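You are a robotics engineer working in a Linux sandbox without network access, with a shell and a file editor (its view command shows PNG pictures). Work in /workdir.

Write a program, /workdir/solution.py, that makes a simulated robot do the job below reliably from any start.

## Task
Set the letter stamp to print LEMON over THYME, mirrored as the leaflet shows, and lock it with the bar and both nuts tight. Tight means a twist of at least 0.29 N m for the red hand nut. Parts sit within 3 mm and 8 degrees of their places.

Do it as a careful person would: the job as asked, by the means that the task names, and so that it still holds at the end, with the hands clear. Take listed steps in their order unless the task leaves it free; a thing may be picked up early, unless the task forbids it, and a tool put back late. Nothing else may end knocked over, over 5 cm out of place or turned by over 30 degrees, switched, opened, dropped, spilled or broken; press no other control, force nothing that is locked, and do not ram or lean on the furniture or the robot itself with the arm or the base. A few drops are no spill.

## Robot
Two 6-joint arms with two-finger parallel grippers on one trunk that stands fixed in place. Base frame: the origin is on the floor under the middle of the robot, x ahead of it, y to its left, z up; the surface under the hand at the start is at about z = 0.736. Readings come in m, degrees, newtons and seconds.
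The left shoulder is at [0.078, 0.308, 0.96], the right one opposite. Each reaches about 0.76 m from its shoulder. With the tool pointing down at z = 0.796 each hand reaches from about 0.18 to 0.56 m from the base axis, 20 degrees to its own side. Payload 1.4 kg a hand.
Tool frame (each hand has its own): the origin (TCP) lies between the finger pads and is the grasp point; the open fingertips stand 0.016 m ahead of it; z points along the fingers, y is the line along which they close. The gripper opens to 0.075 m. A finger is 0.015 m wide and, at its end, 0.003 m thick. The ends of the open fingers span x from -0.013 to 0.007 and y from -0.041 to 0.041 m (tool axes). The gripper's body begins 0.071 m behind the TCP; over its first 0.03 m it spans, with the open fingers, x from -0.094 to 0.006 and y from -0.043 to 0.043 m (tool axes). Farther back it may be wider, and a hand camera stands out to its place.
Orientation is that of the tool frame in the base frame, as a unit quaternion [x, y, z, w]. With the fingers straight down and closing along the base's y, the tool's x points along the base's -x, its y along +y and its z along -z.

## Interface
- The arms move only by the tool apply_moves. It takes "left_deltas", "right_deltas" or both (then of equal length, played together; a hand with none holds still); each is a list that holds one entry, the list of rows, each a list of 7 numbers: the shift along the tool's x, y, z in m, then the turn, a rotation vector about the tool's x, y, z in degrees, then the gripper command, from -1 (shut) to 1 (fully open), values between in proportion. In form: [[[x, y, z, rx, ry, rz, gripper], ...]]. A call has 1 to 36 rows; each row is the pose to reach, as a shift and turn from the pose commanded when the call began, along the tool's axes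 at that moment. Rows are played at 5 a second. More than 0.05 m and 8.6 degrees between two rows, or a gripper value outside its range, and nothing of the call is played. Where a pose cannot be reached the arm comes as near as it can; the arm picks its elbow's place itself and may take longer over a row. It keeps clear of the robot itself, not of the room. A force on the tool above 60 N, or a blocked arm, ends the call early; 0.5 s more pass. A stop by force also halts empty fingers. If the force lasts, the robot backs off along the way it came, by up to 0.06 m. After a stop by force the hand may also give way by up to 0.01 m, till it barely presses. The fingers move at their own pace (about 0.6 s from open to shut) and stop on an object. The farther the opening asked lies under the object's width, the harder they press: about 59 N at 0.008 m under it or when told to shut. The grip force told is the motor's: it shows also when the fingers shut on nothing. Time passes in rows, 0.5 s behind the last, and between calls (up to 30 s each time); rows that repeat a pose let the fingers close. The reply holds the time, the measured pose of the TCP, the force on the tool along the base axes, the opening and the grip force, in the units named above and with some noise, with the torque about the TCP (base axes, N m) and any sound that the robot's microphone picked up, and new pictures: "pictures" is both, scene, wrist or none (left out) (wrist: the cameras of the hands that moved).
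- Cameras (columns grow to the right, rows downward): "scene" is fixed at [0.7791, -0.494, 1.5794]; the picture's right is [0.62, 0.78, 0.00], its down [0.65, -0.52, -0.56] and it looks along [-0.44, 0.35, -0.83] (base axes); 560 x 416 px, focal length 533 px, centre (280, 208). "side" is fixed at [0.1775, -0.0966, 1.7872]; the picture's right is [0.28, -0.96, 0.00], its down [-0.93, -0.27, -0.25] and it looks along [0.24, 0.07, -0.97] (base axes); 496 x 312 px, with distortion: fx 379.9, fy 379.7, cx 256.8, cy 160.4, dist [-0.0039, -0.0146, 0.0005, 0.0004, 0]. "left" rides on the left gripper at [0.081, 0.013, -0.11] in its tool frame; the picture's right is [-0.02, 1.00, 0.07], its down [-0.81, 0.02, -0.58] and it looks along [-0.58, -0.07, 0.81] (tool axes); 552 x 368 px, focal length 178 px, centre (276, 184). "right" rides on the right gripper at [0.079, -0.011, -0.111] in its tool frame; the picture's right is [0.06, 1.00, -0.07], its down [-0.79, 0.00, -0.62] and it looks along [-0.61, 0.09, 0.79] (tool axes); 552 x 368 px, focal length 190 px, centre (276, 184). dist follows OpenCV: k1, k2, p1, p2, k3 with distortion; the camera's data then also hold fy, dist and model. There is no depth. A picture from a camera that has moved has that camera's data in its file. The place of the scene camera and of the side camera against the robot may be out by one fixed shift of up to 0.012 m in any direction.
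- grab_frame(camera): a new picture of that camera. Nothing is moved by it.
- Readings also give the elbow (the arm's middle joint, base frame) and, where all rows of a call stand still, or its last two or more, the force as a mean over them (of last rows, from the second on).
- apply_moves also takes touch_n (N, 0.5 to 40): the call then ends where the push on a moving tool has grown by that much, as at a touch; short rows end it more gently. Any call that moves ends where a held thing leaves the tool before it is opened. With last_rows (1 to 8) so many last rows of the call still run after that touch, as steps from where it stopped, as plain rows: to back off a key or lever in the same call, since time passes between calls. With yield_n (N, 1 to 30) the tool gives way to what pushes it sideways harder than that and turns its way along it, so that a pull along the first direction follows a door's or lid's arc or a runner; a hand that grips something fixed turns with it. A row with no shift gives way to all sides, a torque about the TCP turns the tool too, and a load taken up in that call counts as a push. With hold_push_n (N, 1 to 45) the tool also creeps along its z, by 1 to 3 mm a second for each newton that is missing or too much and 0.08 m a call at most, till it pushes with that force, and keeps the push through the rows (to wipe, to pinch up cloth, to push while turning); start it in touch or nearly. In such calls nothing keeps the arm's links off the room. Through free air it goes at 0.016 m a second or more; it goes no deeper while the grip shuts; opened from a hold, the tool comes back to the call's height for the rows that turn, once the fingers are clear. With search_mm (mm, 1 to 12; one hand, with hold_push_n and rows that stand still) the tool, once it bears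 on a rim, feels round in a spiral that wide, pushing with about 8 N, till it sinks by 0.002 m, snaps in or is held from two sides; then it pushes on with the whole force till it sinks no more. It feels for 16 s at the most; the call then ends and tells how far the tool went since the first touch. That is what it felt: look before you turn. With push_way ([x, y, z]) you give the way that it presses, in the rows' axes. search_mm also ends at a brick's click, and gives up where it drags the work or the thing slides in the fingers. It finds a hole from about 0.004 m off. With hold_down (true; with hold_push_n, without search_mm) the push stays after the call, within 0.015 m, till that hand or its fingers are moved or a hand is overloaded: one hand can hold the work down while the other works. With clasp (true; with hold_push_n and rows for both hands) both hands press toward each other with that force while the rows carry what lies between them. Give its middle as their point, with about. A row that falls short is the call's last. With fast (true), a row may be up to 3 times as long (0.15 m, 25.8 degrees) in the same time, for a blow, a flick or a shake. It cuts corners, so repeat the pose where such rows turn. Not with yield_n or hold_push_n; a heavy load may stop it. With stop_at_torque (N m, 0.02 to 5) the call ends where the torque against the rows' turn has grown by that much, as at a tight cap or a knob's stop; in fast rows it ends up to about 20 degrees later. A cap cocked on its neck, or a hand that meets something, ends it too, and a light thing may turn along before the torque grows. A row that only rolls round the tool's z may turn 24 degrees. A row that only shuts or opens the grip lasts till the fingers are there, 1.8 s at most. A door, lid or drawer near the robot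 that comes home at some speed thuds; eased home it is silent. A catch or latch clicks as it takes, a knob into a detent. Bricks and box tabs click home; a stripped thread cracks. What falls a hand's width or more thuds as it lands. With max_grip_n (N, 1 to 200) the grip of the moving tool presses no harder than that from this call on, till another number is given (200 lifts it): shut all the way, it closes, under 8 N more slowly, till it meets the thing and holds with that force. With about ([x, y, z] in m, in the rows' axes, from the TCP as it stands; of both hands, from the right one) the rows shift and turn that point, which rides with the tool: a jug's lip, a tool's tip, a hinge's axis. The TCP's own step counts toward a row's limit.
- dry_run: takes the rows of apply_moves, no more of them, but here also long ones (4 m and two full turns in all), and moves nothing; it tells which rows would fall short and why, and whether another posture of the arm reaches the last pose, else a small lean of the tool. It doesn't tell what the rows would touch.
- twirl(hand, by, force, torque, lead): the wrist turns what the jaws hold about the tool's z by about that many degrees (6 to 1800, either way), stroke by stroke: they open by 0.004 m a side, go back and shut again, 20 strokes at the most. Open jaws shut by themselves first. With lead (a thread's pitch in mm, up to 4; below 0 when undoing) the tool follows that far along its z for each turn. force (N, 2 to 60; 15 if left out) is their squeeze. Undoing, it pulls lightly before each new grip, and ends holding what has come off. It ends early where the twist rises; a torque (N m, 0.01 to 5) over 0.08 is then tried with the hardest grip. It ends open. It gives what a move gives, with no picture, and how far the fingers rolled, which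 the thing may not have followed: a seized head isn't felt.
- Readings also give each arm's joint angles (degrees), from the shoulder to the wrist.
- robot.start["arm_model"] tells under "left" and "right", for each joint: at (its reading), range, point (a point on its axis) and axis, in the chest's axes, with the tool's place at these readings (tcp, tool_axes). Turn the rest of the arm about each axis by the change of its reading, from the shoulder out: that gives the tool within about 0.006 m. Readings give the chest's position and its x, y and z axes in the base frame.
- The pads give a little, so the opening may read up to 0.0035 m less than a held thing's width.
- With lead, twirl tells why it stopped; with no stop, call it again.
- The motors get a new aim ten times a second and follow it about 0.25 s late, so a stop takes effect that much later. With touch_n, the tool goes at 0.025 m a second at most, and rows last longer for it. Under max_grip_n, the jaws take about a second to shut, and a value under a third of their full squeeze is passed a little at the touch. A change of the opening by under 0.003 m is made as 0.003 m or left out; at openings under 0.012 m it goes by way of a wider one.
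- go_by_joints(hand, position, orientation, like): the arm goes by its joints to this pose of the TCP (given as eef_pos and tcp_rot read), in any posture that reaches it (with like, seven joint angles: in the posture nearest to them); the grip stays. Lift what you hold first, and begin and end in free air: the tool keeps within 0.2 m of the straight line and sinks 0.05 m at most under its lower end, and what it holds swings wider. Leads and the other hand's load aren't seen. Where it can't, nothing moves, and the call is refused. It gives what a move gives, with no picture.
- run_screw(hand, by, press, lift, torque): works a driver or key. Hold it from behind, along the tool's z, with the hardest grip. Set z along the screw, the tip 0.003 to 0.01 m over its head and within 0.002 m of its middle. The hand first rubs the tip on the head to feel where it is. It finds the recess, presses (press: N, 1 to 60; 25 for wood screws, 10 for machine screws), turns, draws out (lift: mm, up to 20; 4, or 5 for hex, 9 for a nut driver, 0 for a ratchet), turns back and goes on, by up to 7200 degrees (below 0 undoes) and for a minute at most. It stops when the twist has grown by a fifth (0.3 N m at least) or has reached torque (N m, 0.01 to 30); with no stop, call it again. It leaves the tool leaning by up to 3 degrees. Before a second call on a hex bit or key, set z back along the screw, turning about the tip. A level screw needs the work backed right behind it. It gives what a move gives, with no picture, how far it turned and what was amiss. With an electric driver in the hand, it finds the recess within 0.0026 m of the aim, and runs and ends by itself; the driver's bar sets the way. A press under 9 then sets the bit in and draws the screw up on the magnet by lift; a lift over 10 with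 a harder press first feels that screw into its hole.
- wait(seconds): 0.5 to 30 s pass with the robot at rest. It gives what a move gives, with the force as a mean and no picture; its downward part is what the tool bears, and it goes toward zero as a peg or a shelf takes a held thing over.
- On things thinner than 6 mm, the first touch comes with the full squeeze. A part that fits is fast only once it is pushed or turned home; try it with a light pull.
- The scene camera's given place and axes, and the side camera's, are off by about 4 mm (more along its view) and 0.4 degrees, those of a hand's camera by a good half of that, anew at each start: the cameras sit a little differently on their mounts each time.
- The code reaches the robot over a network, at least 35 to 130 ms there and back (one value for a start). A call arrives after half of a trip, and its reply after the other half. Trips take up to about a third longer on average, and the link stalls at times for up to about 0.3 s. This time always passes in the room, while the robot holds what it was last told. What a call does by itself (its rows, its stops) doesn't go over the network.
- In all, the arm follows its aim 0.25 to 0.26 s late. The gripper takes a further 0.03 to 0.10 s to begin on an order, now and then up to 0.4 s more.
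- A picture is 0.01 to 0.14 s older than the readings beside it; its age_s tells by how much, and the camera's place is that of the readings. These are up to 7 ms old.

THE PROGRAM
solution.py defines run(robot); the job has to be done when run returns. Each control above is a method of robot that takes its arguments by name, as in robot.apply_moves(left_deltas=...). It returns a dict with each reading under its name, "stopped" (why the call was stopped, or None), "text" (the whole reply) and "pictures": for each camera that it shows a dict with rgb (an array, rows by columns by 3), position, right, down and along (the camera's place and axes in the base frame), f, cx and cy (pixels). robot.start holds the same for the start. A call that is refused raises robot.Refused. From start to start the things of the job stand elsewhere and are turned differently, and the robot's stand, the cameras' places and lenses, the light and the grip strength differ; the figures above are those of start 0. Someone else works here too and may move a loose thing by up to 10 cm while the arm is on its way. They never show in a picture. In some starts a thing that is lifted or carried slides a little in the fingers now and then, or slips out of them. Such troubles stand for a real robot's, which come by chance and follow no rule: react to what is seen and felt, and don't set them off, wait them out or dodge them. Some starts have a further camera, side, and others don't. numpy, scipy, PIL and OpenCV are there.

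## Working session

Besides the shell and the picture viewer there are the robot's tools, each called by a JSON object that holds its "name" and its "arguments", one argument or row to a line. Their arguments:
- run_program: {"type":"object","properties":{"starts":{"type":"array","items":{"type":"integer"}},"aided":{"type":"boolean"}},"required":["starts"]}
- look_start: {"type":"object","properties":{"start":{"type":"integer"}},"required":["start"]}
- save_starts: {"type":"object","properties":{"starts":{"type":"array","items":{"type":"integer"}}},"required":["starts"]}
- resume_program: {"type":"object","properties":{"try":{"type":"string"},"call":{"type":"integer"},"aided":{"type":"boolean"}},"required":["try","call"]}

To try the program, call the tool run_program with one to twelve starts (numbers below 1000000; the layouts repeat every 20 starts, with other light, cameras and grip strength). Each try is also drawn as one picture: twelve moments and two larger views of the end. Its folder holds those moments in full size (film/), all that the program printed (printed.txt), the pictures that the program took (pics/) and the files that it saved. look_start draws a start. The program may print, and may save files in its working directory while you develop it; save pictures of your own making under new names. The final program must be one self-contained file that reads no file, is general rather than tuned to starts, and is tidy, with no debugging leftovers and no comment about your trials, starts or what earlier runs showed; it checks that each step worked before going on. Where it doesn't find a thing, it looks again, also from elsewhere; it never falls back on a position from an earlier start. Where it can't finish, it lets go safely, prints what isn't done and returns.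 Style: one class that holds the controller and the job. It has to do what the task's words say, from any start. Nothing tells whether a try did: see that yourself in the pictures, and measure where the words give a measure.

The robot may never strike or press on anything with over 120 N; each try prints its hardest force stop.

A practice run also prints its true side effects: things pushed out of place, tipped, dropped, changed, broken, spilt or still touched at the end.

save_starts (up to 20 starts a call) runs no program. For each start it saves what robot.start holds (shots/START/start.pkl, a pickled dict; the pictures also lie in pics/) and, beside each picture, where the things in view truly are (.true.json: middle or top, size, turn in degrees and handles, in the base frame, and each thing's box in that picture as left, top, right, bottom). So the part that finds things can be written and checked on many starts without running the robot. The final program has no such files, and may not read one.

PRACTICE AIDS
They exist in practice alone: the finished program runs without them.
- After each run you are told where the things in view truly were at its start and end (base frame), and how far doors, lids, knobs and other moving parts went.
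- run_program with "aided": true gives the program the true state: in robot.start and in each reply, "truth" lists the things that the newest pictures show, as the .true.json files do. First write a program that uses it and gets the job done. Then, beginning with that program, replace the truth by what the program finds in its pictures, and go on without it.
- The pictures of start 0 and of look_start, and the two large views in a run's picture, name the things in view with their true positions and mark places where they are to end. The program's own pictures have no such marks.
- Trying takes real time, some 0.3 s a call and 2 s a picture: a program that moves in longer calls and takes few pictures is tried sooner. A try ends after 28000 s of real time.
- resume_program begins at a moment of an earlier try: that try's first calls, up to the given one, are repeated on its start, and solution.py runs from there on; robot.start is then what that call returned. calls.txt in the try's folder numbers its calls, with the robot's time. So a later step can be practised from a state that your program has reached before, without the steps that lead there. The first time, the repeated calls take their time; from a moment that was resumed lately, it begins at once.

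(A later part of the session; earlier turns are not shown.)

```bash
cd /workdir; cat src/p1_geom.py src/p2_shapes.py src/p4_plan.py
```

```text
"""Sets the letter stamp: two rows of type, the lock bar and both hand nuts.

Lengths are in metres and angles in degrees; the parts' shapes are in millimetres at nominal size.
"""
from collections import Counter
from contextlib import suppress
from functools import lru_cache
from itertools import product
from types import SimpleNamespace

import cv2
import numpy as np
from scipy import ndimage
from scipy.optimize import least_squares
from scipy.spatial.transform import Rotation

# ---------------------------------------------------------------- poses


def turn(axis, angle):
    """Turn about axis 0, 1 or 2 as a 4x4 pose; an array of angles gives an array of poses."""
    angle = np.radians(angle)
    i, j = (axis + 1) % 3, (axis + 2) % 3
    pose = np.tile(np.eye(4), np.shape(angle) + (1, 1))
    pose[..., i, i] = pose[..., j, j] = np.cos(angle)
    pose[..., j, i] = np.sin(angle)
    pose[..., i, j] = -np.sin(angle)
    return pose


def shift(x=0.0, y=0.0, z=0.0):
    """Shift as a 4x4 pose; arrays give an array of poses."""
    offset = np.stack(np.broadcast_arrays(x, y, z), -1)
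    pose = np.tile(np.eye(4), offset.shape[:-1] + (1, 1))
    pose[..., :3, 3] = offset
    return pose


def from_vector(vector):
    """Pose from a shift and a rotation vector."""
    pose = np.eye(4)
    pose[:3, 3] = vector[:3]
    pose[:3, :3] = cv2.Rodrigues(np.radians(np.asarray(vector[3:6], float)))[0]
    return pose


def to_vector(pose):
    """Shift and rotation vector of a pose."""
    spin = Rotation.from_matrix(pose[..., :3, :3]).as_rotvec(degrees=True)
    return np.concatenate([pose[..., :3, 3], spin], -1)


def apply(pose, points):
    return np.asarray(points) @ pose[:3, :3].T + pose[:3, 3]


def heading(vector):
    return np.degrees(np.arctan2(vector[1], vector[0]))


def wrap(angle, period=360.0):
    return (angle + period / 2) % period - period / 2


inv = np.linalg.inv
norm = np.linalg.norm
DOWN = turn(1, 180)

# ---------------------------------------------------------------- the arms

HANDS = ("left", "right")
ARM_BASE = {"left": np.array([0.06, 0.3, 0.96]), "right": np.array([0.06, -0.3, 0.96])}
SHOULDER, UPPER_ARM, FOREARM, WRIST, TOOL = 0.02, 0.264, (0.245, 0.06), 0.074, (0.044, 0.1663)
JOINT_LOW = np.array([-100, -60, 24, -84, 20, -114])
JOINT_HIGH = np.array([100, 112, 168, 85, 160, 114])


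def forward(hand, joints):
    """Tool poses for joint angles, both arms counted with the signs of the right one."""
    q = np.moveaxis(np.asarray(joints, float), -1, 0)
    return (shift(*ARM_BASE[hand]) @ turn(2, q[0]) @ shift(SHOULDER) @ turn(1, q[1])
            @ shift(z=UPPER_ARM) @ turn(1, q[2] - 90) @ shift(FOREARM[0], 0, FOREARM[1])
            @ turn(1, q[3] - 90) @ shift(z=-WRIST) @ turn(0, 90 - q[4]) @ turn(2, -q[5])
            @ shift(-TOOL[0], 0, -TOOL[1]) @ DOWN)


def inverse(hand, poses):
    """Joint angles for tool poses; out of reach, the elbow comes out straight."""
    x, y, z, tcp = (np.moveaxis(poses[..., :3, k], -1, 0) for k in range(4))
    wrist = [tcp[k] - TOOL[1] * z[k] - TOOL[0] * x[k] - ARM_BASE[hand][k] for k in range(3)]
    swing = np.arctan2(wrist[1], wrist[0])
    c, s = np.cos(swing), np.sin(swing)
    pitch = np.arctan2(-z[0] * c - z[1] * s, -z[2])
    lean = np.arcsin(np.clip(z[0] * s - z[1] * c, -1, 1))
    ahead = np.array([c * np.cos(pitch), s * np.cos(pitch), -np.sin(pitch)])
    roll = np.arctan2((y * ahead).sum(0), -(x * ahead).sum(0))
    out = np.hypot(wrist[0], wrist[1]) + WRIST * np.sin(pitch) - SHOULDER
    up = wrist[2] + WRIST * np.cos(pitch)
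    lower = np.hypot(*FOREARM)
    bend = np.arccos(np.clip((out**2 + up**2 - UPPER_ARM**2 - lower**2) / (2 * UPPER_ARM * lower), -1, 1))
    shoulder = np.arctan2(out, up) - np.arctan2(lower * np.sin(bend), UPPER_ARM + lower * np.cos(bend))
    elbow = bend + np.arctan2(FOREARM[1], FOREARM[0])
    return np.degrees(np.stack([swing, shoulder, elbow, pitch - shoulder - elbow + np.pi, lean + np.pi / 2, roll], -1))


def other_than(hand):
    return HANDS[hand == "left"]


# ---------------------------------------------------------------- the parts' shapes

MM = 0.001
PLATE, STUD, POCKET_DEPTH, PITCH, ROW, STUD_X = 32.0, 17.0, 8.0, 16.5, 17.0, 72.0
FOOT, STEM, STEM_SIZE = 8.0, 30.5, (13.6, 15.8)
SIZE = {"block": (13.6, 24.0, 33.0), "nut": (25.2, 25.2, 13.0), "bar": (167.6, 16.2, 8.0),
        "stamp": (180.0, 80.0, PLATE)}
MAT, THREAD = 4.0, 0.8
ROWS = {"LEMON": ROW, "THYME": -ROW}
SYMMETRY = {"nut": 60, "bar": 180, "stamp": 180, "O": 180, "N": 180, "H": 180, "?": 180}

# Name and place on the stamp of each part, in the leaflet's order; mirrored, the words run from right to left.
TYPE_SEATS = [(letter, (2 - k) * PITCH, y, PLATE - POCKET_DEPTH) for word, y in ROWS.items() for k, letter in enumerate(word)]
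BAR_SEAT = ("bar", 0.0, 0.0, PLATE)
SEATS = TYPE_SEATS + [BAR_SEAT] + [("nut", x, 0.0, PLATE + SIZE["bar"][2]) for x in (STUD_X, -STUD_X)]


def rectangle(length, width, x=0.0, y=0.0):
    return np.array([(1, 1), (-1, 1), (-1, -1), (1, -1)]) * [length / 2, width / 2] + [x, y]


def circle(radius, x=0.0, count=12):
    angle = np.linspace(0, 2 * np.pi, count, endpoint=False)
    return np.stack([x + radius * np.cos(angle), radius * np.sin(angle)], 1)


# The strokes of each letter as it prints; the type carries their mirror image.
STROKES = {
    "L": [[(-1, 1), (-1, -1), (0.9, -1)]],
    "E": [[(1, 1), (-1, 1), (-1, -1), (1, -1)], [(-1, 0), (0.5, 0)]],
    "M": [[(-1, -1), (-1, 1), (0, -0.3), (1, 1), (1, -1)]],
    "O": [circle(1.0)[np.arange(13) % 12]],
    "N": [[(-1, -1), (-1, 1), (1, -1), (1, 1)]],
    "T": [[(-1, 1), (1, 1)], [(0, 1), (0, -1)]],
    "H": [[(-1, 1), (-1, -1)], [(1, 1), (1, -1)], [(-1, 0), (1, 0)]],
    "Y": [[(-1, 1), (0, -0.1), (1, 1)], [(0, -0.1), (0, -1)]],
    "A": [[(-1, -1), (0, 1), (1, -1)], [(-0.7, -0.4), (0.7, -0.4)]],
    "R": [[(-1, -1), (-1, 1), (0.6, 1), (1, 0.5), (0.6, 0), (-1, 0)], [(0, 0), (1, -1)]],
}
LETTER_SPAN, STROKE_WIDTH, STROKE_END = (4.25, 5.65), 1.9, 0.6


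def letter_outlines(letter):
    outlines = []
    for line in STROKES.get(letter, STROKES["O"]):
        points = np.array(line) * LETTER_SPAN * [-1, 1]
            stroke = rectangle(norm(b - a) + 2 * STROKE_END, STROKE_WIDTH)
            outlines.append(stroke @ turn(2, heading(b - a))[:2, :2].T + (a + b) / 2)
    return outlines


# Colours against the table's, in linear light.
COLOUR = {"cream": (1.0, 1.0, 1.0), "ink": (0.08, 0.06, 0.07), "wood": (0.12, 0.06, 0.05), "steel": (1.0, 1.1, 1.7),
          "brass": (0.9, 0.5, 0.06), "red": (0.8, 0.08, 0.1), "hole": (0.06, 0.04, 0.04), "rim": (0.25, 0.2, 0.2)}

# Least and most that a part's red and blue may be against its green, as logarithms.
TINT = {"block": [(-0.35, -0.95), (0.65, 0.25)], "nut": [(1.1, -3), (5, 2)], "bar": [(-0.2, -4), (1.3, -0.7)],
        "stamp": [(-1, -1), (1, 1)]}


def layers_of(name):
    """A part as layers from the bottom up: outlines, lower and upper height, material."""
    length, width, height = SIZE[kind_of(name)]
    if name == "stamp":
        pockets = [rectangle(14.6, 25.0, k * PITCH, y) for k in range(-2, 3) for y in ROWS.values()]
        plate, floor = [rectangle(172.0, 72.0)], PLATE - POCKET_DEPTH
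        return [([rectangle(length, width)], 0, floor, "wood"), (plate, floor, PLATE, "rim"),
                (plate, PLATE, PLATE, "steel"), (pockets, PLATE, PLATE, "hole")]
    if name == "bar":
        outline = rectangle(length - 8, width - 8).repeat(3, 0) + circle(4.2) @ turn(2, -15)[:2, :2]
        return [([outline], 0, height, "brass")]
    if name == "nut":
        lobes = circle(12.75 - 1.25 * np.cos(np.arange(36) * np.pi / 3), count=36)
        return [([circle(8.0)], 0, 3, "red"), ([lobes], 3, height, "red"), ([circle(3.5)], height, height, "hole")]
    ledges = [([rectangle(length, width / 2, 0, side * width / 4)], FOOT, FOOT, f"cream {side}") for side in (-1, 1)]
    return [([rectangle(length, width)], 0, FOOT, "cream"), *ledges, ([rectangle(*STEM_SIZE)], FOOT, STEM, "cream"),
            (letter_outlines(name), STEM, height, "ink")]


def kind_of(name):
    """Blocks are named by their letter, or "?" while it is unread; other parts by their kind."""
    return name if name in SIZE else "block"


def build_shape(layers, scale):
    """Flat faces of a stack of layers; faces of one material that look the same way share a shade."""
    faces, shades = [], {}
    for outlines, low, high, material in layers:
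        for outline in outlines if high > low else ():
            for a, b in zip(outline, np.roll(outline, -1, 0)):
                normal = np.array([b[1] - a[1], a[0] - b[0], 0]) / norm(b - a)
                way = "top" if material == "ink" else round(heading(normal) / 90) % 4
                faces.append(([(*a, low), (*b, low), (*b, high), (*a, high)], normal, (material, way), (low + high) / 2))
        for outline in outlines:
            faces.append(([(*p, high) for p in outline], (0, 0, 1), (material, "top"), (low + high) / 2))
            if low == 0:
                faces.append(([(*p, low) for p in outline], (0, 0, -1), (material, "bottom"), high / 2))
    corners, normals, keys, levels = zip(*faces)
    shade = np.array([shades.setdefault(key, len(shades)) for key in keys])
    points, first = np.concatenate(corners) * scale * MM, np.cumsum([0] + [len(c) for c in corners])
    colours = np.array([np.multiply(COLOUR[material.split()[0]], 1.0 if way == "top" else 0.55) for material, way in shades])
    return SimpleNamespace(points=points, first=first, normals=np.array(normals, float), shade=shade, colours=colours,
                           offsets=(points[first[:-1]] * normals).sum(1), levels=np.array(levels) * scale * MM)


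@lru_cache(maxsize=None)
def shape_of(name, scale, fitted=()):
    """Shape of a part, with the parts (name, x, y, z) that have been fitted to it."""
    stack = {}
    for part, x, y, z in ((name, 0, 0, 0),) + fitted:
        for outlines, low, high, material in layers_of(part):
            low, high = (max(h + z, PLATE) if z else h for h in (low, high))
            stack.setdefault((low, high, material), []).extend(outline + [x, y] for outline in outlines)
    return build_shape([(outlines, *key) for key, outlines in stack.items()], scale)


def finger_corners(side, opening):
    """Corners of one wedge-shaped finger in the tool frame."""
    sections = [(16, -5, 6, 3), (0, -19, 7, 6), (-67, -70, 15, 28)]
    return np.array([(x * MM, side * (opening / 2 + y * MM), z * MM)
                     for z, back, front, thick in sections for x in (back, front) for y in (0, thick)])


# ---------------------------------------------------------------- arm errors and planning

# How far the readings may be off: six joint zeros, sag of four joints (degrees), the camera's mount (mm, degrees).
ERROR_SPREAD = np.array([2, 2, 2, 3, 3, 3, 1, 1.5, 1.5, 1, 2.5, 2.5, 2.5, 0.25, 0.25, 0.25])
JOINT_FRICTION = np.array([0.05, 0.3, 0.08, 0.48, 0.48, 0.55])
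TRIM_GAIN = np.array([0.15, 0.3, 0.5, 0.2, 0.1, 0.1])
JOINT_DELAY = np.array([0, 0, 0, 0.45, 0.45, 0.45])
VECTOR_UNIT = np.array([MM, MM, MM, 1, 1, 1])
PAD, TIP = 0.010, 0.016
HAND_OUTLINE = np.array([(x, side * y, z) for side in (-1, 1) for x, y, z in (
    (-0.094, 0.047, -0.066), (-0.094, 0.047, -0.1), (0.015, 0.047, -0.066), (0.097, 0.027, -0.095), (0.097, 0.027, -0.125))])

# The robot keeps these balls round a hand (middle, radius) off its shelf (front, top) and off the arm's foot.
HAND_BALLS = np.array([(x, side * y, z, radius) for side in (-1, 1) for x, y, z, radius in (
    (10, 37, 5, 19), (-21, 20, -41, 58), (-38, 11, -82, 74), (90, 5, -127, 24))]) * MM
SHELF, ARM_FOOT = (0.15, 0.854), 0.045


def joint_error(errors, joints):
    """True less read joint angles: a fixed part, and a part that grows with the lever of the arm's weight."""
    q = np.radians(np.moveaxis(joints, -1, 0))
    tool, forearm = -np.sin(q[1] + q[2] + q[3]), np.sin(q[1] + q[2] - 0.24)
    levers = [0 * tool, np.sin(q[1]) + 0.5 * forearm + 0.2 * tool - 1.2, forearm + 0.4 * tool - 1, tool, np.cos(q[4]), 0 * tool]
    return errors[:6] + np.stack(levers, -1) * np.pad(errors[6:10], 1)


def grid(*axes):
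    return [axis.ravel() for axis in np.meshgrid(*axes, indexing="ij")]


def trunk_room(hand, joints):
    """How far the hand stays off the trunk, as the robot itself reckons it."""
    middles = carry_points(forward(hand, joints), HAND_BALLS[:, :3])
    shelf = norm(np.maximum(middles[..., ::2] - SHELF, 0), axis=-1)
    foot = norm((middles - ARM_BASE[hand])[..., :2], axis=-1) - ARM_FOOT
    return (np.minimum(shelf, foot) - HAND_BALLS[:, 3]).min(-1)


def strain(hand, joints):
    """Cost of each posture: it grows near the joints' ends, a straight elbow and the trunk, and is infinite beyond."""
    room = np.minimum(joints - JOINT_LOW, JOINT_HIGH - joints) / [10, 10, 30, 6, 20, 12]
    within = (room > 0).all(1)
    room[within, 0] = np.minimum(room[within, 0], (trunk_room(hand, joints[within]) + 0.005) / 0.04)
    return np.where((room > 0).all(1), (np.maximum(1 - room, 0)**2 + 4 * np.exp(-12 * abs(room))).sum(1), np.inf)


def box_points(low, high, step):
    """Points on the faces of a box."""
    points = np.stack(grid(*(np.linspace(a, b, int((b - a) / step) + 2) for a, b in zip(low, high))), 1)
    return points[((points == low) | (points == high)).any(1)]


def gripper_points(opening):
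    """Points on the fingers, the body and the camera of a hand, in its tool frame."""
    parts = [box_points((-0.094, -0.047, -0.1), (0.012, 0.047, -0.066), 0.02),
             box_points((0.067, -0.027, -0.125), (0.097, 0.027, -0.095), 0.02)]
    for side in (-1, 1):
        tip, pad, root = finger_corners(side, opening).reshape(3, 4, 3)
        rings = np.concatenate([np.linspace(tip, pad, 3, endpoint=False), np.linspace(pad, root, 8)])
        parts += [rings.reshape(-1, 3), (rings[:, :2] + rings[:, 2:]).reshape(-1, 3) / 2]
    return np.concatenate(parts)


def lowest(poses, points):
    """Height of the lowest of the points that ride with each pose."""
    return (poses[..., 2, :3] @ points.T).min(-1) + poses[..., 2, 3]


def ease(count):
    """Shares of a way from 0 to 1, in steps that begin and end gently."""
    return (1 - np.cos(np.linspace(0, np.pi, count + 1))) / 2


def between(begin, end, shares):
    step = to_vector(inv(begin) @ end)
    return np.array([begin @ from_vector(share * step) for share in shares])


def carry_points(poses, points):
    """The points that ride with each of the poses."""
    return points @ np.swapaxes(poses[..., :3, :3], -1, -2) + poses[..., None, :3, 3]


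def gap(points, pose, size):
    """Distance from points to a box that stands on the origin of `pose`; below zero inside it."""
    beyond = abs(apply(inv(pose), points) - [0, 0, size[2] / 2]) - size / 2
    return norm(np.maximum(beyond, 0), axis=-1) + np.minimum(beyond.max(-1), 0)


def nearest_turn(name, pose, like):
    """Of the poses in which a part looks the same, the one that is turned most like another."""
    poses = pose @ turn(2, np.arange(0, 360, SYMMETRY.get(name, 360)))
    return poses[(poses[:, :3, :3] * like[:3, :3]).sum((1, 2)).argmax()]


def along_ray(pose, eye, rise):
    """A pose that is slid along its line of sight until it has risen by that much."""
    ray = (pose - eye)[:3, 3]
    return shift(*ray * rise / min(ray[2], -0.5 * norm(ray))) @ pose


def alike(thing, other, tolerance):
    """Whether two readings show the same part in about the same pose."""
    change = to_vector(inv(other.pose) @ nearest_turn(thing.name, thing.pose, other.pose))
    return thing.name == other.name and norm(change[:3]) < tolerance and norm(change[3:]) < 15


def dipped(scale, side, across, along, height, share=1.0, yaw=0.0):
    """Pose against its seat of a block that is tilted to dip one corner of its foot.

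    The corner's place is given in mm from the pocket's corner under it: inward, and up from the rim.
    """
    corner = np.multiply([-SIZE["block"][0] / 2, side * SIZE["block"][1] / 2, 0], scale * MM)
    place = corner + np.multiply([across, -side * along, POCKET_DEPTH * scale + height], MM)
    return turn(2, yaw) @ shift(*place) @ turn(1, -15 * share) @ turn(0, -9.5 * side * share) @ shift(*-corner)


def hooked(place, hole, along, aside, height, pitch=0.0, yaw=0.0):
    """Pose of a part that is tilted about its hole, which lies at `hole` on its x; the offsets from `place` are in mm."""
    return place @ shift(along * MM, aside * MM, height * MM) @ turn(2, yaw) @ turn(1, pitch) @ shift(-hole)


def tween(*steps):
    """Values for each row, from steps that give the row at which they are reached and then the values."""
    rows, *columns = np.transpose(steps)
    return np.transpose([np.interp(np.arange(rows[-1] + 1), rows, column) for column in columns])


def spiral(spacing, count):
    """Evenly spread points round the origin, from the inside out."""
    steps = np.arange(count)
    return spacing * steps[:, None]**0.5 * np.stack([np.cos(2.4 * steps), np.sin(2.4 * steps)], 1)


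def wobble(steps, amplitudes, period):
    """Adds a swing that dies away at both ends."""
    rows = np.arange(len(steps))
    return steps + np.outer(np.sin(2 * np.pi * rows / period) * np.minimum(rows, rows[::-1]).clip(0, 5) / 5, amplitudes)


def insertion(press):
    """The way of a block into its pocket, as arguments of dipped; the aim lies deeper by `press` mm."""
    return tween((0, 4, 4.5, 3, 1, 0), (4, 4, 4.5, -4.5, 1, 0), (12, 1, -8, -4.5 - press, 1, 0), (20, -7, -6, -5.5 - press, 1, 0),
                 (36, -5, -6, -8 - press / 2, 0, 0), (40, -3, -3, -10, 0, 2), (44, 3, 2, -10, 0, -2), (48, 0, 0, -13, 0, 0))


# The way of the bar down its stud, as arguments of hooked.
BAR_PITCH = 14
SINKING = wobble(tween((0, 0, 0, -5, BAR_PITCH, 0), (8, -1, 0, -7, 12, 0), (28, 0, 0, -12, 9, 0)), [0, 4, 0, 0, 0], 10)
LOWERING = wobble(tween((0, 0, 0, -12, 9, 0), (25, -1, 0, -10, 1, 0), (60, -1, 0, -21, -3, 0), (66, 0, 0, -21, 0, 0)),
                  [0, 0, 0, 0, 2.5], 9)


def upright(hand, poses, roll=0.0):
    """Level poses in the same places, turned so that the wrist of a hand on a nut there is rolled that far."""
    level = turn(2, heading((poses[..., :3, 3] - ARM_BASE[hand]).T) - 90 - roll)
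    level[..., :3, 3] = poses[..., :3, 3]
    return level


@lru_cache(maxsize=None)
def grips_of(kind, scale):
    """Ways to hold a part: the tool's poses in its frame, the widths held, and the costs of carrying and of fitting it so.

    A lean above zero tips the hand toward its camera. A block is held off-centre, so that the fingers miss its neighbour.
    """
    leans, back = [-50, -40, -30, -20, -10, 0, 7, 14, 21, 30, 38, 44, 49], 0
    if kind == "block":
        x, yaw, lean = grid([0], range(0, 360, 90), range(-90, 91, 10))
        z, width, cost = STEM - 6, np.where(yaw % 180, *STEM_SIZE), 0 * x
        usable = [(yaw == 0) & (abs(lean - 20) <= 10), (yaw == 180) & (abs(lean) <= 20)]
        fitting = np.select(usable, [((lean - 15) / 15)**2, (lean / 20)**2], np.inf)
        back = np.select(usable, [10 - 0.18 * lean, -3.5 - 0.1 * lean]) * MM
    elif kind == "nut":
        x, yaw, lean, back = grid([0], [90], leans, [0, 0.004, 0.008])
        z, width, cost = 9.5, SIZE["nut"][0] + 0 * x, (back / 0.003)**2
        fitting = np.where((lean == 0) & (back == 0), 0, np.inf)
    elif kind == "bar":
        x, yaw, lean = grid([-62, -30, 0, 30, 62], [0], leans)
        z, width, cost = 7.5, SIZE["bar"][1] + 0 * x, abs(x) / 50
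        fitting = np.where((x == 62) & (abs(lean - BAR_PITCH) < 8), ((lean - BAR_PITCH) / 5)**2, np.inf)
    elif kind == "stamp":
        x, yaw, lean = grid([-STUD_X, STUD_X], [yaw for yaw in range(0, 360, 15) if abs(yaw % 180 - 90) <= 45], leans)
        z, width = PLATE + 9, 5 + 0 * x
        fitting = cost = ((yaw % 180 - 90) / 25)**2
    else:
        x, yaw, lean = grid([0], [0, 180], leans)
        z, width = PLATE + 11, SIZE["bar"][1] + 2 * STEM_SIZE[1] + 0 * x
        fitting = cost = (lean / 40)**2
    poses = shift(x * scale * MM, 0, z * scale * MM) @ turn(2, yaw) @ shift(-back) @ turn(1, -lean) @ DOWN @ shift(z=-PAD)
    return SimpleNamespace(poses=poses, widths=width * scale * MM, carrying=cost, fitting=fitting)


@lru_cache(maxsize=None)
def braces(scale):
    """The tool's poses beside the stamp in which shut fingers keep it from turning along with the nut on its +x stud."""
    yaw, outward, aside = grid(range(0, 360, 45), (15, 30, 45), (-20, 0, 20))
    stud = STUD_X * scale * MM
    poses = shift(-stud, 0, 0.012) @ turn(1, -outward) @ turn(0, aside) @ turn(2, yaw) @ DOWN @ shift(z=-TIP)
    points = carry_points(poses, gripper_points(0.0))
    poses = shift(y=SIZE["stamp"][1] / 2 * scale * MM - np.where(points[..., 2] < PLATE * MM, points[..., 1], 1).min(1)) @ poses
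    return poses[norm(carry_points(poses, gripper_points(0.0))[..., :2] - [stud, 0], axis=2).min(1) > 0.13]
```

```bash
cd /workdir; cat src/p5_job.py src/p7_plan.py
```

```text
# ---------------------------------------------------------------- the controller and the job

OPEN, SHUT = 0.075, 0.0
FINGER_ROOM = 0.016
ROUGH_TABLE_HEIGHT = 0.736
TRAVEL_HEIGHT = 0.072
GROUND_CELL = 0.004
RELAY_COST = 4.0
TIGHT = 0.42
PARK = {hand: shift(0.28, 1.15 * ARM_BASE[hand][1], 0.95) @ DOWN for hand in HANDS}


class StampSetter:
    """A step that meets a setback raises InterruptedError and is begun again; RuntimeError gives the job up."""

    def __init__(self, robot):
        self.robot, self.reply = robot, robot.start
        self.table, self.scale = ROUGH_TABLE_HEIGHT, 1.0
        self.things, self.fitted, self.tight, self.arms = [], (), (), {}
        self.stamp = self.berth = self.ground = self.middle = None
        self.limits = (0.5, -0.4, 0.4)
        for hand in HANDS:
            mount = inv(self.read_pose(hand)) @ camera_pose(robot.grab_frame(camera=hand)["pictures"][hand])
            self.arms[hand] = SimpleNamespace(aim=self.read_pose(hand), opening=OPEN, given_mount=mount, parked=False,
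                                              errors=np.zeros(len(ERROR_SPREAD)), trim=np.zeros(6), adrift=False,
                                              load=None, failed_grasps=[])

    # ------------------------------------------------------------ readings

    def read_pose(self, hand):
        pose = shift(*self.reply[hand + "_eef_pos"])
        pose[:3, :3] = Rotation.from_quat(self.reply[hand + "_tcp_rot"]).as_matrix()
        return pose

    def true_pose(self, hand, joints):
        return forward(hand, joints + joint_error(self.arms[hand].errors, joints))

    def tool(self, hand):
        return self.true_pose(hand, inverse(hand, self.read_pose(hand)))

    def joints_for(self, hand, poses):
        joints, errors = inverse(hand, poses), self.arms[hand].errors
        return joints - joint_error(errors, joints - joint_error(errors, joints))

    def mount(self, hand):
        arm = self.arms[hand]
        return arm.given_mount @ from_vector(arm.errors[10:] * VECTOR_UNIT)

    def size_of(self, name):
        return np.multiply(SIZE[kind_of(name)], self.scale * MM)

    def corners_of(self, name, margin=0.0):
        length, width, height = self.size_of(name)
        return np.array([(*p, z) for p in rectangle(length + 2 * margin, width + 2 * margin) for z in (-margin, height + margin)])

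    def seat_pose(self, seat, stamp=None):
        return (self.stamp.pose if stamp is None else stamp) @ shift(*np.multiply(seat[1:], self.scale * MM))

    def pending(self):
        """The seats that are not done with, in their order."""
        return [seat for seat in SEATS if seat not in (self.tight if seat[0] == "nut" else self.fitted)]

    def look(self, hand):
        """A picture from a hand's camera, without the fingers and the gripper's body."""
        tool, opening = self.tool(hand), self.reply[hand + "_opening"]
        view = make_view(self.robot.grab_frame(camera=hand)["pictures"][hand], tool @ self.mount(hand))
        body = list(product((-0.09, 0.014), (-0.048, 0.048), (-0.066, -0.16)))
        for corners in (finger_corners(-1, opening), finger_corners(1, opening), body):
            hide(view, apply(tool, corners))
        view.hand, view.joints = hand, inverse(hand, self.read_pose(hand))
        return view

    # ------------------------------------------------------------ moving

    def play(self, hand, joints, **options):
        """Runs through rows of joint angles; False if one of the stops in `options` ended them early."""
        arm = self.arms[hand]
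        poses = forward(hand, np.clip(joints + arm.trim, JOINT_LOW - 4, JOINT_HIGH + 4))
        for first in range(0, len(poses), 36):
            part = poses[first:first + 36]
            rows = [[*row, 2 * arm.opening / OPEN - 1] for row in to_vector(inv(arm.aim) @ part).tolist()]
            self.reply = self.robot.apply_moves(**{hand + "_deltas": [rows]}, fast=not options, **options)
            ended = self.reply["stopped"] or "out of reach" in self.reply["text"]
            arm.aim, arm.adrift, arm.parked = self.read_pose(hand) if ended else part[-1], arm.adrift or ended, False
            if arm.load and self.reply[hand + "_opening"] < 0.4 * arm.load.width:
                raise InterruptedError("the load slipped out")
            if ended and not options:
                raise InterruptedError(self.reply["stopped"] or "out of reach")
            if ended:
                return False
        return True

    def restate_aim(self, hand):
        """After a stop it is only roughly known where the arm aims; this makes it exact again."""
        arm = self.arms[hand]
        with suppress(self.robot.Refused):
            self.reply = self.robot.go_by_joints(
                hand=hand, position=arm.aim[:3, 3].tolist(), like=list(self.reply[hand + "_joint angles"]),
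                orientation=Rotation.from_matrix(arm.aim[:3, :3]).as_quat().tolist())
            arm.adrift = self.reply["stopped"]
        note("  restated", arm.adrift, to_vector(inv(arm.aim) @ self.read_pose(hand)) / VECTOR_UNIT)

    def set_fingers(self, hand, opening):
        """Opens or shuts the fingers, with the arm's aim eased to where the arm is."""
        arm, joints = self.arms[hand], inverse(hand, self.read_pose(hand))
        if norm((arm.aim - self.read_pose(hand))[:3, 3]) > 0.002 and opening > arm.opening:
            self.play(hand, [joints])
        arm.opening = opening
        self.play(hand, [joints, joints])

    def follow(self, hand, poses, **options):
        """Moves the tool through poses; each joint's aim leads by what its friction and its delay (in rows) hold it back."""
        joints = self.joints_for(hand, np.concatenate([[self.tool(hand)], poses, poses[-1:]]))
        steps = np.diff(joints, axis=0)
        lead = JOINT_FRICTION * np.clip(steps[:-1] / 0.002, -1, 1) + JOINT_DELAY * steps[1:]
        return self.play(hand, joints[1:-1] + lead, **options)

    def glide(self, hand, *goals, speed=0.06):
        """Moves the tool along straight lines."""
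        lines = []
        for begin, end in zip((self.tool(hand), *goals), goals):
            way = norm(to_vector(inv(begin) @ end) * [1, 1, 1, MM, MM, MM])
            lines.append(between(begin, end, ease(round(2.5 + 5 * way / speed))[1:]))
        self.follow(hand, np.concatenate(lines))

    def settle(self, hand, goal, tolerance=0.001):
        """Brings the tool to a pose in free air, learning how far its joints rest off their aims; gives the miss."""
        arm = self.arms[hand]
        for _ in range(3):
            q0 = inverse(hand, self.read_pose(hand))  #dev
            self.glide(hand, goal)
            short = self.joints_for(hand, goal) - inverse(hand, self.read_pose(hand))
            note("  settle", (goal - self.tool(hand))[:3, 3] * 1000, "dq", self.joints_for(hand, goal) - q0, "res", short, "trim", arm.trim)
            arm.trim = np.clip(arm.trim + TRIM_GAIN * short.clip(-0.7, 0.7), -2 * TRIM_GAIN, 2 * TRIM_GAIN)
            miss = norm((goal - self.tool(hand))[:3, 3])
            if miss < tolerance:
                break
        return miss

    def riding_points(self, hand):
        """Outermost points of a hand and of its load, in the tool's frame."""
        arm = self.arms[hand]
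        parts = [HAND_OUTLINE, finger_corners(-1, arm.opening), finger_corners(1, arm.opening)]
        if arm.load:
            parts.append(apply(arm.load.held, self.corners_of(arm.load.name)))
        return np.concatenate(parts)

    def raised(self, hand, pose):
        """The pose above this one from which a hand may travel; where room is short there, it lies a little aside."""
        rise, offsets = max(0.0, self.table + TRAVEL_HEIGHT - lowest(pose, self.riding_points(hand))), spiral(0.003, 1000)
        poses = shift(*offsets.T, rise) @ pose
        return poses[(strain(hand, self.joints_for(hand, poses)) + norm(offsets, axis=1) / 0.035).argmin()]

    def rise(self, hand):
        tool = self.tool(hand)
        above = self.raised(hand, tool)
        way = (above - tool)[:3, 3]
        if way[2] > 0.005:
            clear = [shift(z=min(way[2], 0.03)) @ tool] if norm(way[:2]) > 0.004 else []
            self.glide(hand, *clear, above, speed=0.1)

    def travel(self, hand, goal):
        """Goes by the joints to a pose in free air, clear of the trunk and no lower than the straight line."""
        if goal is not PARK[hand]:
            self.park(other_than(hand))
        self.rise(hand)
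        if self.arms[hand].adrift:
            self.restate_aim(hand)
        begin, end = inverse(hand, self.arms[hand].aim), self.joints_for(hand, goal)
        for count in range(2, 80):
            share = ease(count)
            poses = self.true_pose(hand, begin + share[:, None] * (end - begin))
            low = lowest(poses, self.riding_points(hand))
            poses[:, 2, 3] += np.maximum(low[0] + share * (low[-1] - low[0]) - low, 0)
            poses[:, 0, 3] += np.maximum(0.015 - trunk_room(hand, self.joints_for(hand, poses)), 0)
            steps = to_vector(inv(poses[:-1]) @ poses[1:])
            if max(norm(steps[:, :3], axis=1).max() / 0.05, norm(steps[:, 3:], axis=1).max() / 21) < min(count / 7, 1)**2:
                break
        self.play(hand, self.joints_for(hand, np.concatenate([poses[1:], poses[-1:]])))

    def move_over(self, hand, pose):
        self.travel(hand, self.raised(hand, pose))

    def park(self, hand):
        if not self.arms[hand].parked:
            self.travel(hand, PARK[hand])
            self.arms[hand].parked = True

    def in_bounds(self, hand, poses):
        """Whether the hand keeps off the other hand, the table and whatever stands round the things."""
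        x, y, z = np.moveaxis(carry_points(poses, HAND_OUTLINE), -1, 0)
        far, right, left = self.limits
        return ((x < far + 0.3 * (z - self.table)) & (y > right) & (y < left)
                & (y * np.sign(ARM_BASE[hand][1]) > -0.22) & (z > self.table)).all(-1)

    def widen_limits(self, *places):
        for x, y, _ in places:
            far, right, left = self.limits
            self.limits = max(far, x + 0.025), min(right, y - 0.08), max(left, y + 0.08)

    def view_from_above(self, hands, spot, distance, floor, roll=None):
        """A picture of a spot by the hand that is best placed, with no part of it under `floor`; None if out of reach."""
        tilts, rolls, ahead, aside = grid(range(-20, 61, 10), range(-100, 101, 20), (5, 15, 25), range(-45, 46, 15))
        choices = []
        for hand in hands:
            poses = turn(2, heading(spot - ARM_BASE[hand])) @ turn(1, -tilts) @ turn(2, rolls) @ DOWN
            rays = (poses @ turn(1, -ahead) @ turn(0, aside))[:, :3, 2]
            poses[:, :3, 3] = spot - poses[:, :3, :3] @ self.mount(hand)[:3, 3]
            away = (self.table + floor - lowest(poses, self.riding_points(hand))) / np.maximum(-rays[:, 2], 1e-3)
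            away = np.maximum(away, distance)
            poses[:, :3, 3] -= rays * away[:, None]
            change = rolls - (-inverse(hand, self.arms[hand].aim)[5] if roll is None else roll)
            cost = (5 * away + 5 * (1 + rays[:, 2]) + abs(change) / 120 + (aside / 60)**2 + ((ahead - 15) / 25)**2
                    + 0.2 * strain(hand, self.joints_for(hand, poses)) + np.where(self.in_bounds(hand, poses), 0, np.inf))
            choices.append((cost.min(), hand, poses[cost.argmin()]))
        cost, hand, pose = min(choices)
        if np.isinf(cost):
            return None
        self.rise(hand)
        self.arms[hand].opening = SHUT if self.arms[hand].load else OPEN
        self.travel(hand, pose)
        return self.look(hand)

    # ------------------------------------------------------------ planning

    def room_at(self, points, without=None, trust=0.0):
        """Distance from points to the nearest thing; the stamp counts as high as its type."""
        room = np.full(points.shape[:-1], 1.0)
        for thing in self.things:
            if thing is not without and thing.trust > trust:
                size = self.size_of(thing.name) * ([1, 1, 1.8] if thing.name == "stamp" else 1)
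                room = np.minimum(room, gap(points, thing.pose, size))
        return room

    def effort(self, hand, poses):
        """Cost of bringing the tool to each pose and of lifting it from there; infinite where it can't be done."""
        cost, steep = np.full(poses.shape[:-2], np.inf), poses[..., 2, 2] < -0.55
        poses = poses[steep]
        there, lifted = (strain(hand, self.joints_for(hand, shift(z=rise) @ poses)) for rise in (0, 0.03))
        cost[steep] = there + 0.3 * lifted + 2 * (1 + poses[:, 2, 2]) + np.where(self.in_bounds(hand, poses), 0, np.inf)
        for failed in self.arms[hand].failed_grasps:
            cost[steep] += 2 * np.exp(-(((poses - failed) / [0.7, 0.7, 0.7, 0.03])**2).sum((1, 2)))
        return cost

    def crowding(self, poses, opening, thing):
        """Cost of how near the open hand comes to other things and to the set type at each pose."""
        points = carry_points(poses, gripper_points(opening))
        room = self.room_at(points, thing)
        if self.fitted:
            room = np.minimum(room, gap(points, self.stamp.pose, self.size_of("stamp") * [0.45, 0.63, 1.8]))
        return (np.maximum(0.012 - room.min(-1), 0) / 0.004)**3

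    def feeling_effort(self, hand, poses, thing, opening):
        """Cost of lowering the open fingers from each grasp of a thing until they press on the surface under it."""
        deep = shift(z=lowest(thing.pose, self.corners_of(thing.name)) - lowest(poses, finger_corners(1, 0)) - 0.005) @ poses
        return self.effort(hand, deep) + self.crowding(deep, opening, thing)

    def opening_for(self, thing, width):
        """The opening with which the fingers go down round a thing; they have to clear a block's foot."""
        return max(width, self.size_of("block")[1] * (thing.name in STROKES)) + FINGER_ROOM

    def bracing_effort(self, hand, seat, stamps):
        """The poses in which a hand may brace the stamp for a nut, and their costs, for each pose of the stamp."""
        stamps = stamps @ turn(2, 180 * (seat[1] < 0))
        poses, askew = stamps[:, None] @ braces(self.scale), 1 + stamps[:, 1, 0] * np.sign(ARM_BASE[hand][1])
        return poses, self.effort(hand, poses) + (5 * askew[:, None])**2

    def fitting_effort(self, hand, seat, stamps):
        """Cost of fitting a part with each grip, for each pose of the stamp."""
        grips, place = grips_of(kind_of(seat[0]), self.scale), self.seat_pose(seat, stamps)
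        usable = np.isfinite(grips.fitting)

        def effort(poses):
            return self.effort(hand, poses[:, None] @ grips.poses[usable])

        cost = np.tile(grips.fitting, (len(stamps), 1))
        if seat[0] == "nut":
            cost[:, usable] += 2 * effort(upright(hand, place))
        elif seat[0] == "bar":
            cost[:, usable] += effort(place) + effort(place @ turn(1, BAR_PITCH)) + self.effort(hand, self.on_far_end(stamps))[:, None]
        else:
            cost[:, usable] += effort(place) + np.minimum(*(effort(place @ dipped(self.scale, side, 0, 0, 0)) for side in (-1, 1)))
        return cost

    def tightening_effort(self, hand, seat, stamps):
        return self.fitting_effort(hand, seat, stamps).min(1) + self.bracing_effort(other_than(hand), seat, stamps)[1].min(1)

    def stamp_path(self, berth):
        return between(self.stamp.pose, berth, np.linspace(0, 1, 9))

    def room_by_path(self, points, berth):
        return np.min([gap(points, pose, self.size_of("stamp")) for pose in self.stamp_path(berth)], 0)

    def resting_places(self, thing):
        """Poses in which a part could be put down for a while, and their costs."""
        spots = self.ground.places[::5, ::5][self.ground.footing[::5, ::5] > 0.02]
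        spots = spots + np.outer(self.ground_at(self.ground.mats, spots), [0, 0, MAT * MM])
        attitudes = turn(2, np.arange(0, 360, 15))
        if thing.pose[2, 2] < 0.7:
            lying = shift(*-self.middle_of(thing)[:2], -lowest(thing.pose, self.corners_of(thing.name))) @ thing.pose
            attitudes = np.concatenate([attitudes, attitudes @ lying])
        poses = shift(*spots.T)[:, None] @ attitudes
        length = self.size_of(thing.name)[0] / 2 - 0.01
        points = carry_points(poses, np.outer(np.linspace(-length, length, 7) if thing.name == "bar" else [0], [1, 0, 0]))
        room = np.minimum.reduce([self.room_at(points, thing), self.room_by_path(points, self.berth),
                                  self.ground_at(self.ground.footing, points) + 0.012]).min(-1)
        cost = np.where(room > 0.03, (np.maximum(0.055 - room, 0) / 0.02)**2 + (spots[:, 1:2] / 0.45)**6, np.inf)
        tiles = np.round(spots[:, :2] / 0.06) @ [1, 100]
        order = np.argsort(cost.min(1) + 0.1 * spots[:, 0])
        chosen = order[np.unique(tiles[order], return_index=True)[1]]
        usable = np.isfinite(cost[chosen])
        return poses[chosen][usable], cost[chosen][usable]

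    def plan(self, thing, seat, direct=True):
        """The best hand and grip for a part, and where to put it down if it can't go to its seat in that grip."""
        grips = grips_of(kind_of(thing.name), self.scale)
        turns = turn(2, np.arange(0, 360, SYMMETRY.get(thing.name, 360)))
        opening = grips.widths.max() + FINGER_ROOM

        def efforts(poses):
            return np.concatenate([self.effort(hand, poses[..., None, :, :] @ grips.poses) + grips.carrying for hand in HANDS], -1)

        slacks = np.array([0, -10, 10, -20, 20] if thing.name != "bar" and thing.pose[2, 2] > 0.7 else [0])
        starts = (thing.pose @ turns[:, None] @ turn(2, slacks)).reshape(-1, 4, 4)
        takes = efforts(starts) + np.tile(slacks / 7, len(turns))[:, None]**2
        which, ways = np.nonzero(np.isfinite(takes))
        grasps = starts[which] @ grips.poses[ways % len(grips.poses)]
        feeling = [self.feeling_effort(hand, grasps, thing, self.opening_for(thing, grips.widths.max())) for hand in HANDS]
        takes[which, ways] += self.crowding(grasps, opening, thing) + np.minimum(np.choose(ways // len(grips.poses), feeling) / 6, 2)**2
        fits = np.concatenate([self.fitting_effort(hand, seat, self.berth[None])[0] for hand in HANDS])
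        take = takes.min(0)
        choices = [((take + fits).min() if direct else np.inf, (take + fits).argmin(), None)]
        if choices[0][0] > take.min() + fits.min() + RELAY_COST:
            spots, spot_costs = self.resting_places(thing)
            rests = efforts(spots) + spot_costs[:, None]
            retakes = np.min([rests] + [efforts(spots @ other) + spot_costs[:, None] for other in turns[1:]], 0)
            onward = fits
            for _ in range(3):
                relays = RELAY_COST + rests + np.minimum((retakes + onward).min(1, keepdims=True), 50)
                onward = np.minimum(fits, relays.min(0, initial=np.inf))
            total = take + relays
            which, ways = np.unravel_index(np.argsort(total, axis=None)[:300], total.shape)
            costs = total[which, ways] + self.crowding(spots[which] @ grips.poses[ways % len(grips.poses)], opening, thing)
            choices += zip(costs, ways, spots[which])
        cost, way, spot = min(choices, key=lambda choice: choice[0])
        if np.isinf(cost):
            raise RuntimeError(f"the {thing.name} is out of reach")
        hand, k = divmod(way, len(grips.poses))
        same, slack = divmod(takes[:, way].argmin(), len(slacks))
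        thing.pose = thing.pose @ turns[same]
        note("plan", thing.name, HANDS[hand], "cost", cost, "take", take[way], "grip", k, "slack", slacks[slack], "tilt", np.degrees(np.arccos(-(thing.pose @ grips.poses[k])[2, 2].clip(-1, 1))), "direct" if spot is None else spot[:2, 3])
        return SimpleNamespace(hand=HANDS[hand], grip=grips.poses[k], slack=slacks[slack], width=grips.widths[k], spot=spot)

    def seat_effort(self, seat, stamps):
        """Cost of a seat's work for each pose of the stamp."""
        effort = self.tightening_effort if seat[0] == "nut" else lambda *arguments: self.fitting_effort(*arguments).min(1)
        return np.array([effort(hand, seat, stamps) for hand in HANDS])

    def workload(self, stamps):
        """Cost of the rest of the job for each pose of the stamp.

        A part on the far side has to be handed over, and the stamp can be moved again once the type is set.
        """
        costs = {}
        for seat in self.pending():
            places = [thing.pose[:3, 3] for thing in self.things if thing.name == seat[0]] or [self.stamp.pose[:3, 3]]
            far = [[np.mean(norm((places - ARM_BASE[hand])[:, :2], axis=1) > 0.55)] for hand in HANDS]
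            costs[seat] = (self.seat_effort(seat, stamps) + 0.5 * RELAY_COST * np.array(far)).min(0)
        setting = [costs.pop(seat) for seat in TYPE_SEATS if seat in costs]
        return sum(setting) + np.minimum(sum(costs.values()), 2 * RELAY_COST if setting else np.inf)

    def in_the_way(self, berth):
        return [thing for thing in self.things if thing is not self.stamp and thing.trust and self.room_by_path(
            apply(thing.pose, box_points(*self.corners_of(thing.name)[[4, 1]], 0.03)), berth).min() < 0.012]

    def rim_of(self, stamps):
        """Points round the stamp's foot in each pose."""
        length, width, _ = self.size_of("stamp")
        return carry_points(stamps, box_points((-length / 2, -width / 2, 0.002), (length / 2, width / 2, 0.002), 0.02))

    def footing_of(self, stamps):
        """How far within the bare table the stamp stands in each pose."""
        return self.ground_at(self.ground.footing * (1 - self.ground.mats), self.rim_of(stamps)).min(-1)

    def overhangs(self):
        return self.ground_at(self.ground.inside, self.rim_of(self.stamp.pose)).min() < 0

    def choose_berth(self):
        """The best place for the stamp, and the hand and grip that carry it there; with the bar on, it is slid by its type."""
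        sliding = BAR_SEAT in self.fitted
        grips = grips_of("type" if sliding else "stamp", self.scale)
        spots = self.ground.places[::4, ::4][(self.ground.footing * (1 - self.ground.mats))[::4, ::4] > 0.04]
        berths = (shift(*spots.T)[:, None] @ turn(2, np.arange(0, 360, 10))).reshape(-1, 4, 4)
        berths = berths[self.footing_of(berths) > 0.006]
        work = self.workload(berths) + (np.maximum(0.03 - self.footing_of(berths), 0) / 0.009)**2
        best = np.argsort(work)[:400]
        berths, work, choices = berths[best], work[best], []
        for _ in range(1 if self.fitted else 2):
            start = self.stamp.pose = self.stamp.pose @ turn(2, 0 if self.fitted else 180)
            choices.append((self.workload(start[None])[0] + RELAY_COST * (10 * self.overhangs() - 1), start, start, None, 0))
            way = norm(to_vector(inv(start) @ berths) * [8, 8, 8, 0, 0, 0.02], axis=1)
            way += [0.7 * RELAY_COST * len(self.in_the_way(berth)) for berth in berths]
            if sliding:
                way += [2 * RELAY_COST * (self.footing_of(self.stamp_path(berth)) == 0).sum() for berth in berths]
            for hand in HANDS:
                take = (self.effort(hand, start @ grips.poses) + grips.carrying
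                        + self.crowding(start @ grips.poses, grips.widths[0] + FINGER_ROOM, self.stamp))
                cost = (work + way)[:, None] + take + self.effort(hand, berths[:, None] @ grips.poses)
                which, k = np.unravel_index(cost.argmin(), cost.shape)
                choices.append((cost.min(), start, berths[which], hand, k))
        cost, self.stamp.pose, self.berth, hand, k = min(choices, key=lambda choice: choice[0])
        note("berth", cost, "work", self.workload(self.berth[None]), self.berth[:2, 3], heading(self.berth[:, 0]), "from", self.stamp.pose[:2, 3], heading(self.stamp.pose[:, 0]), hand, k, [t.name for t in self.in_the_way(self.berth)])
        if np.isinf(cost):
            raise RuntimeError("the stamp can't be brought within reach")
        return SimpleNamespace(hand=hand, grip=grips.poses[k], slack=0, width=grips.widths[k], spot=self.berth)
```

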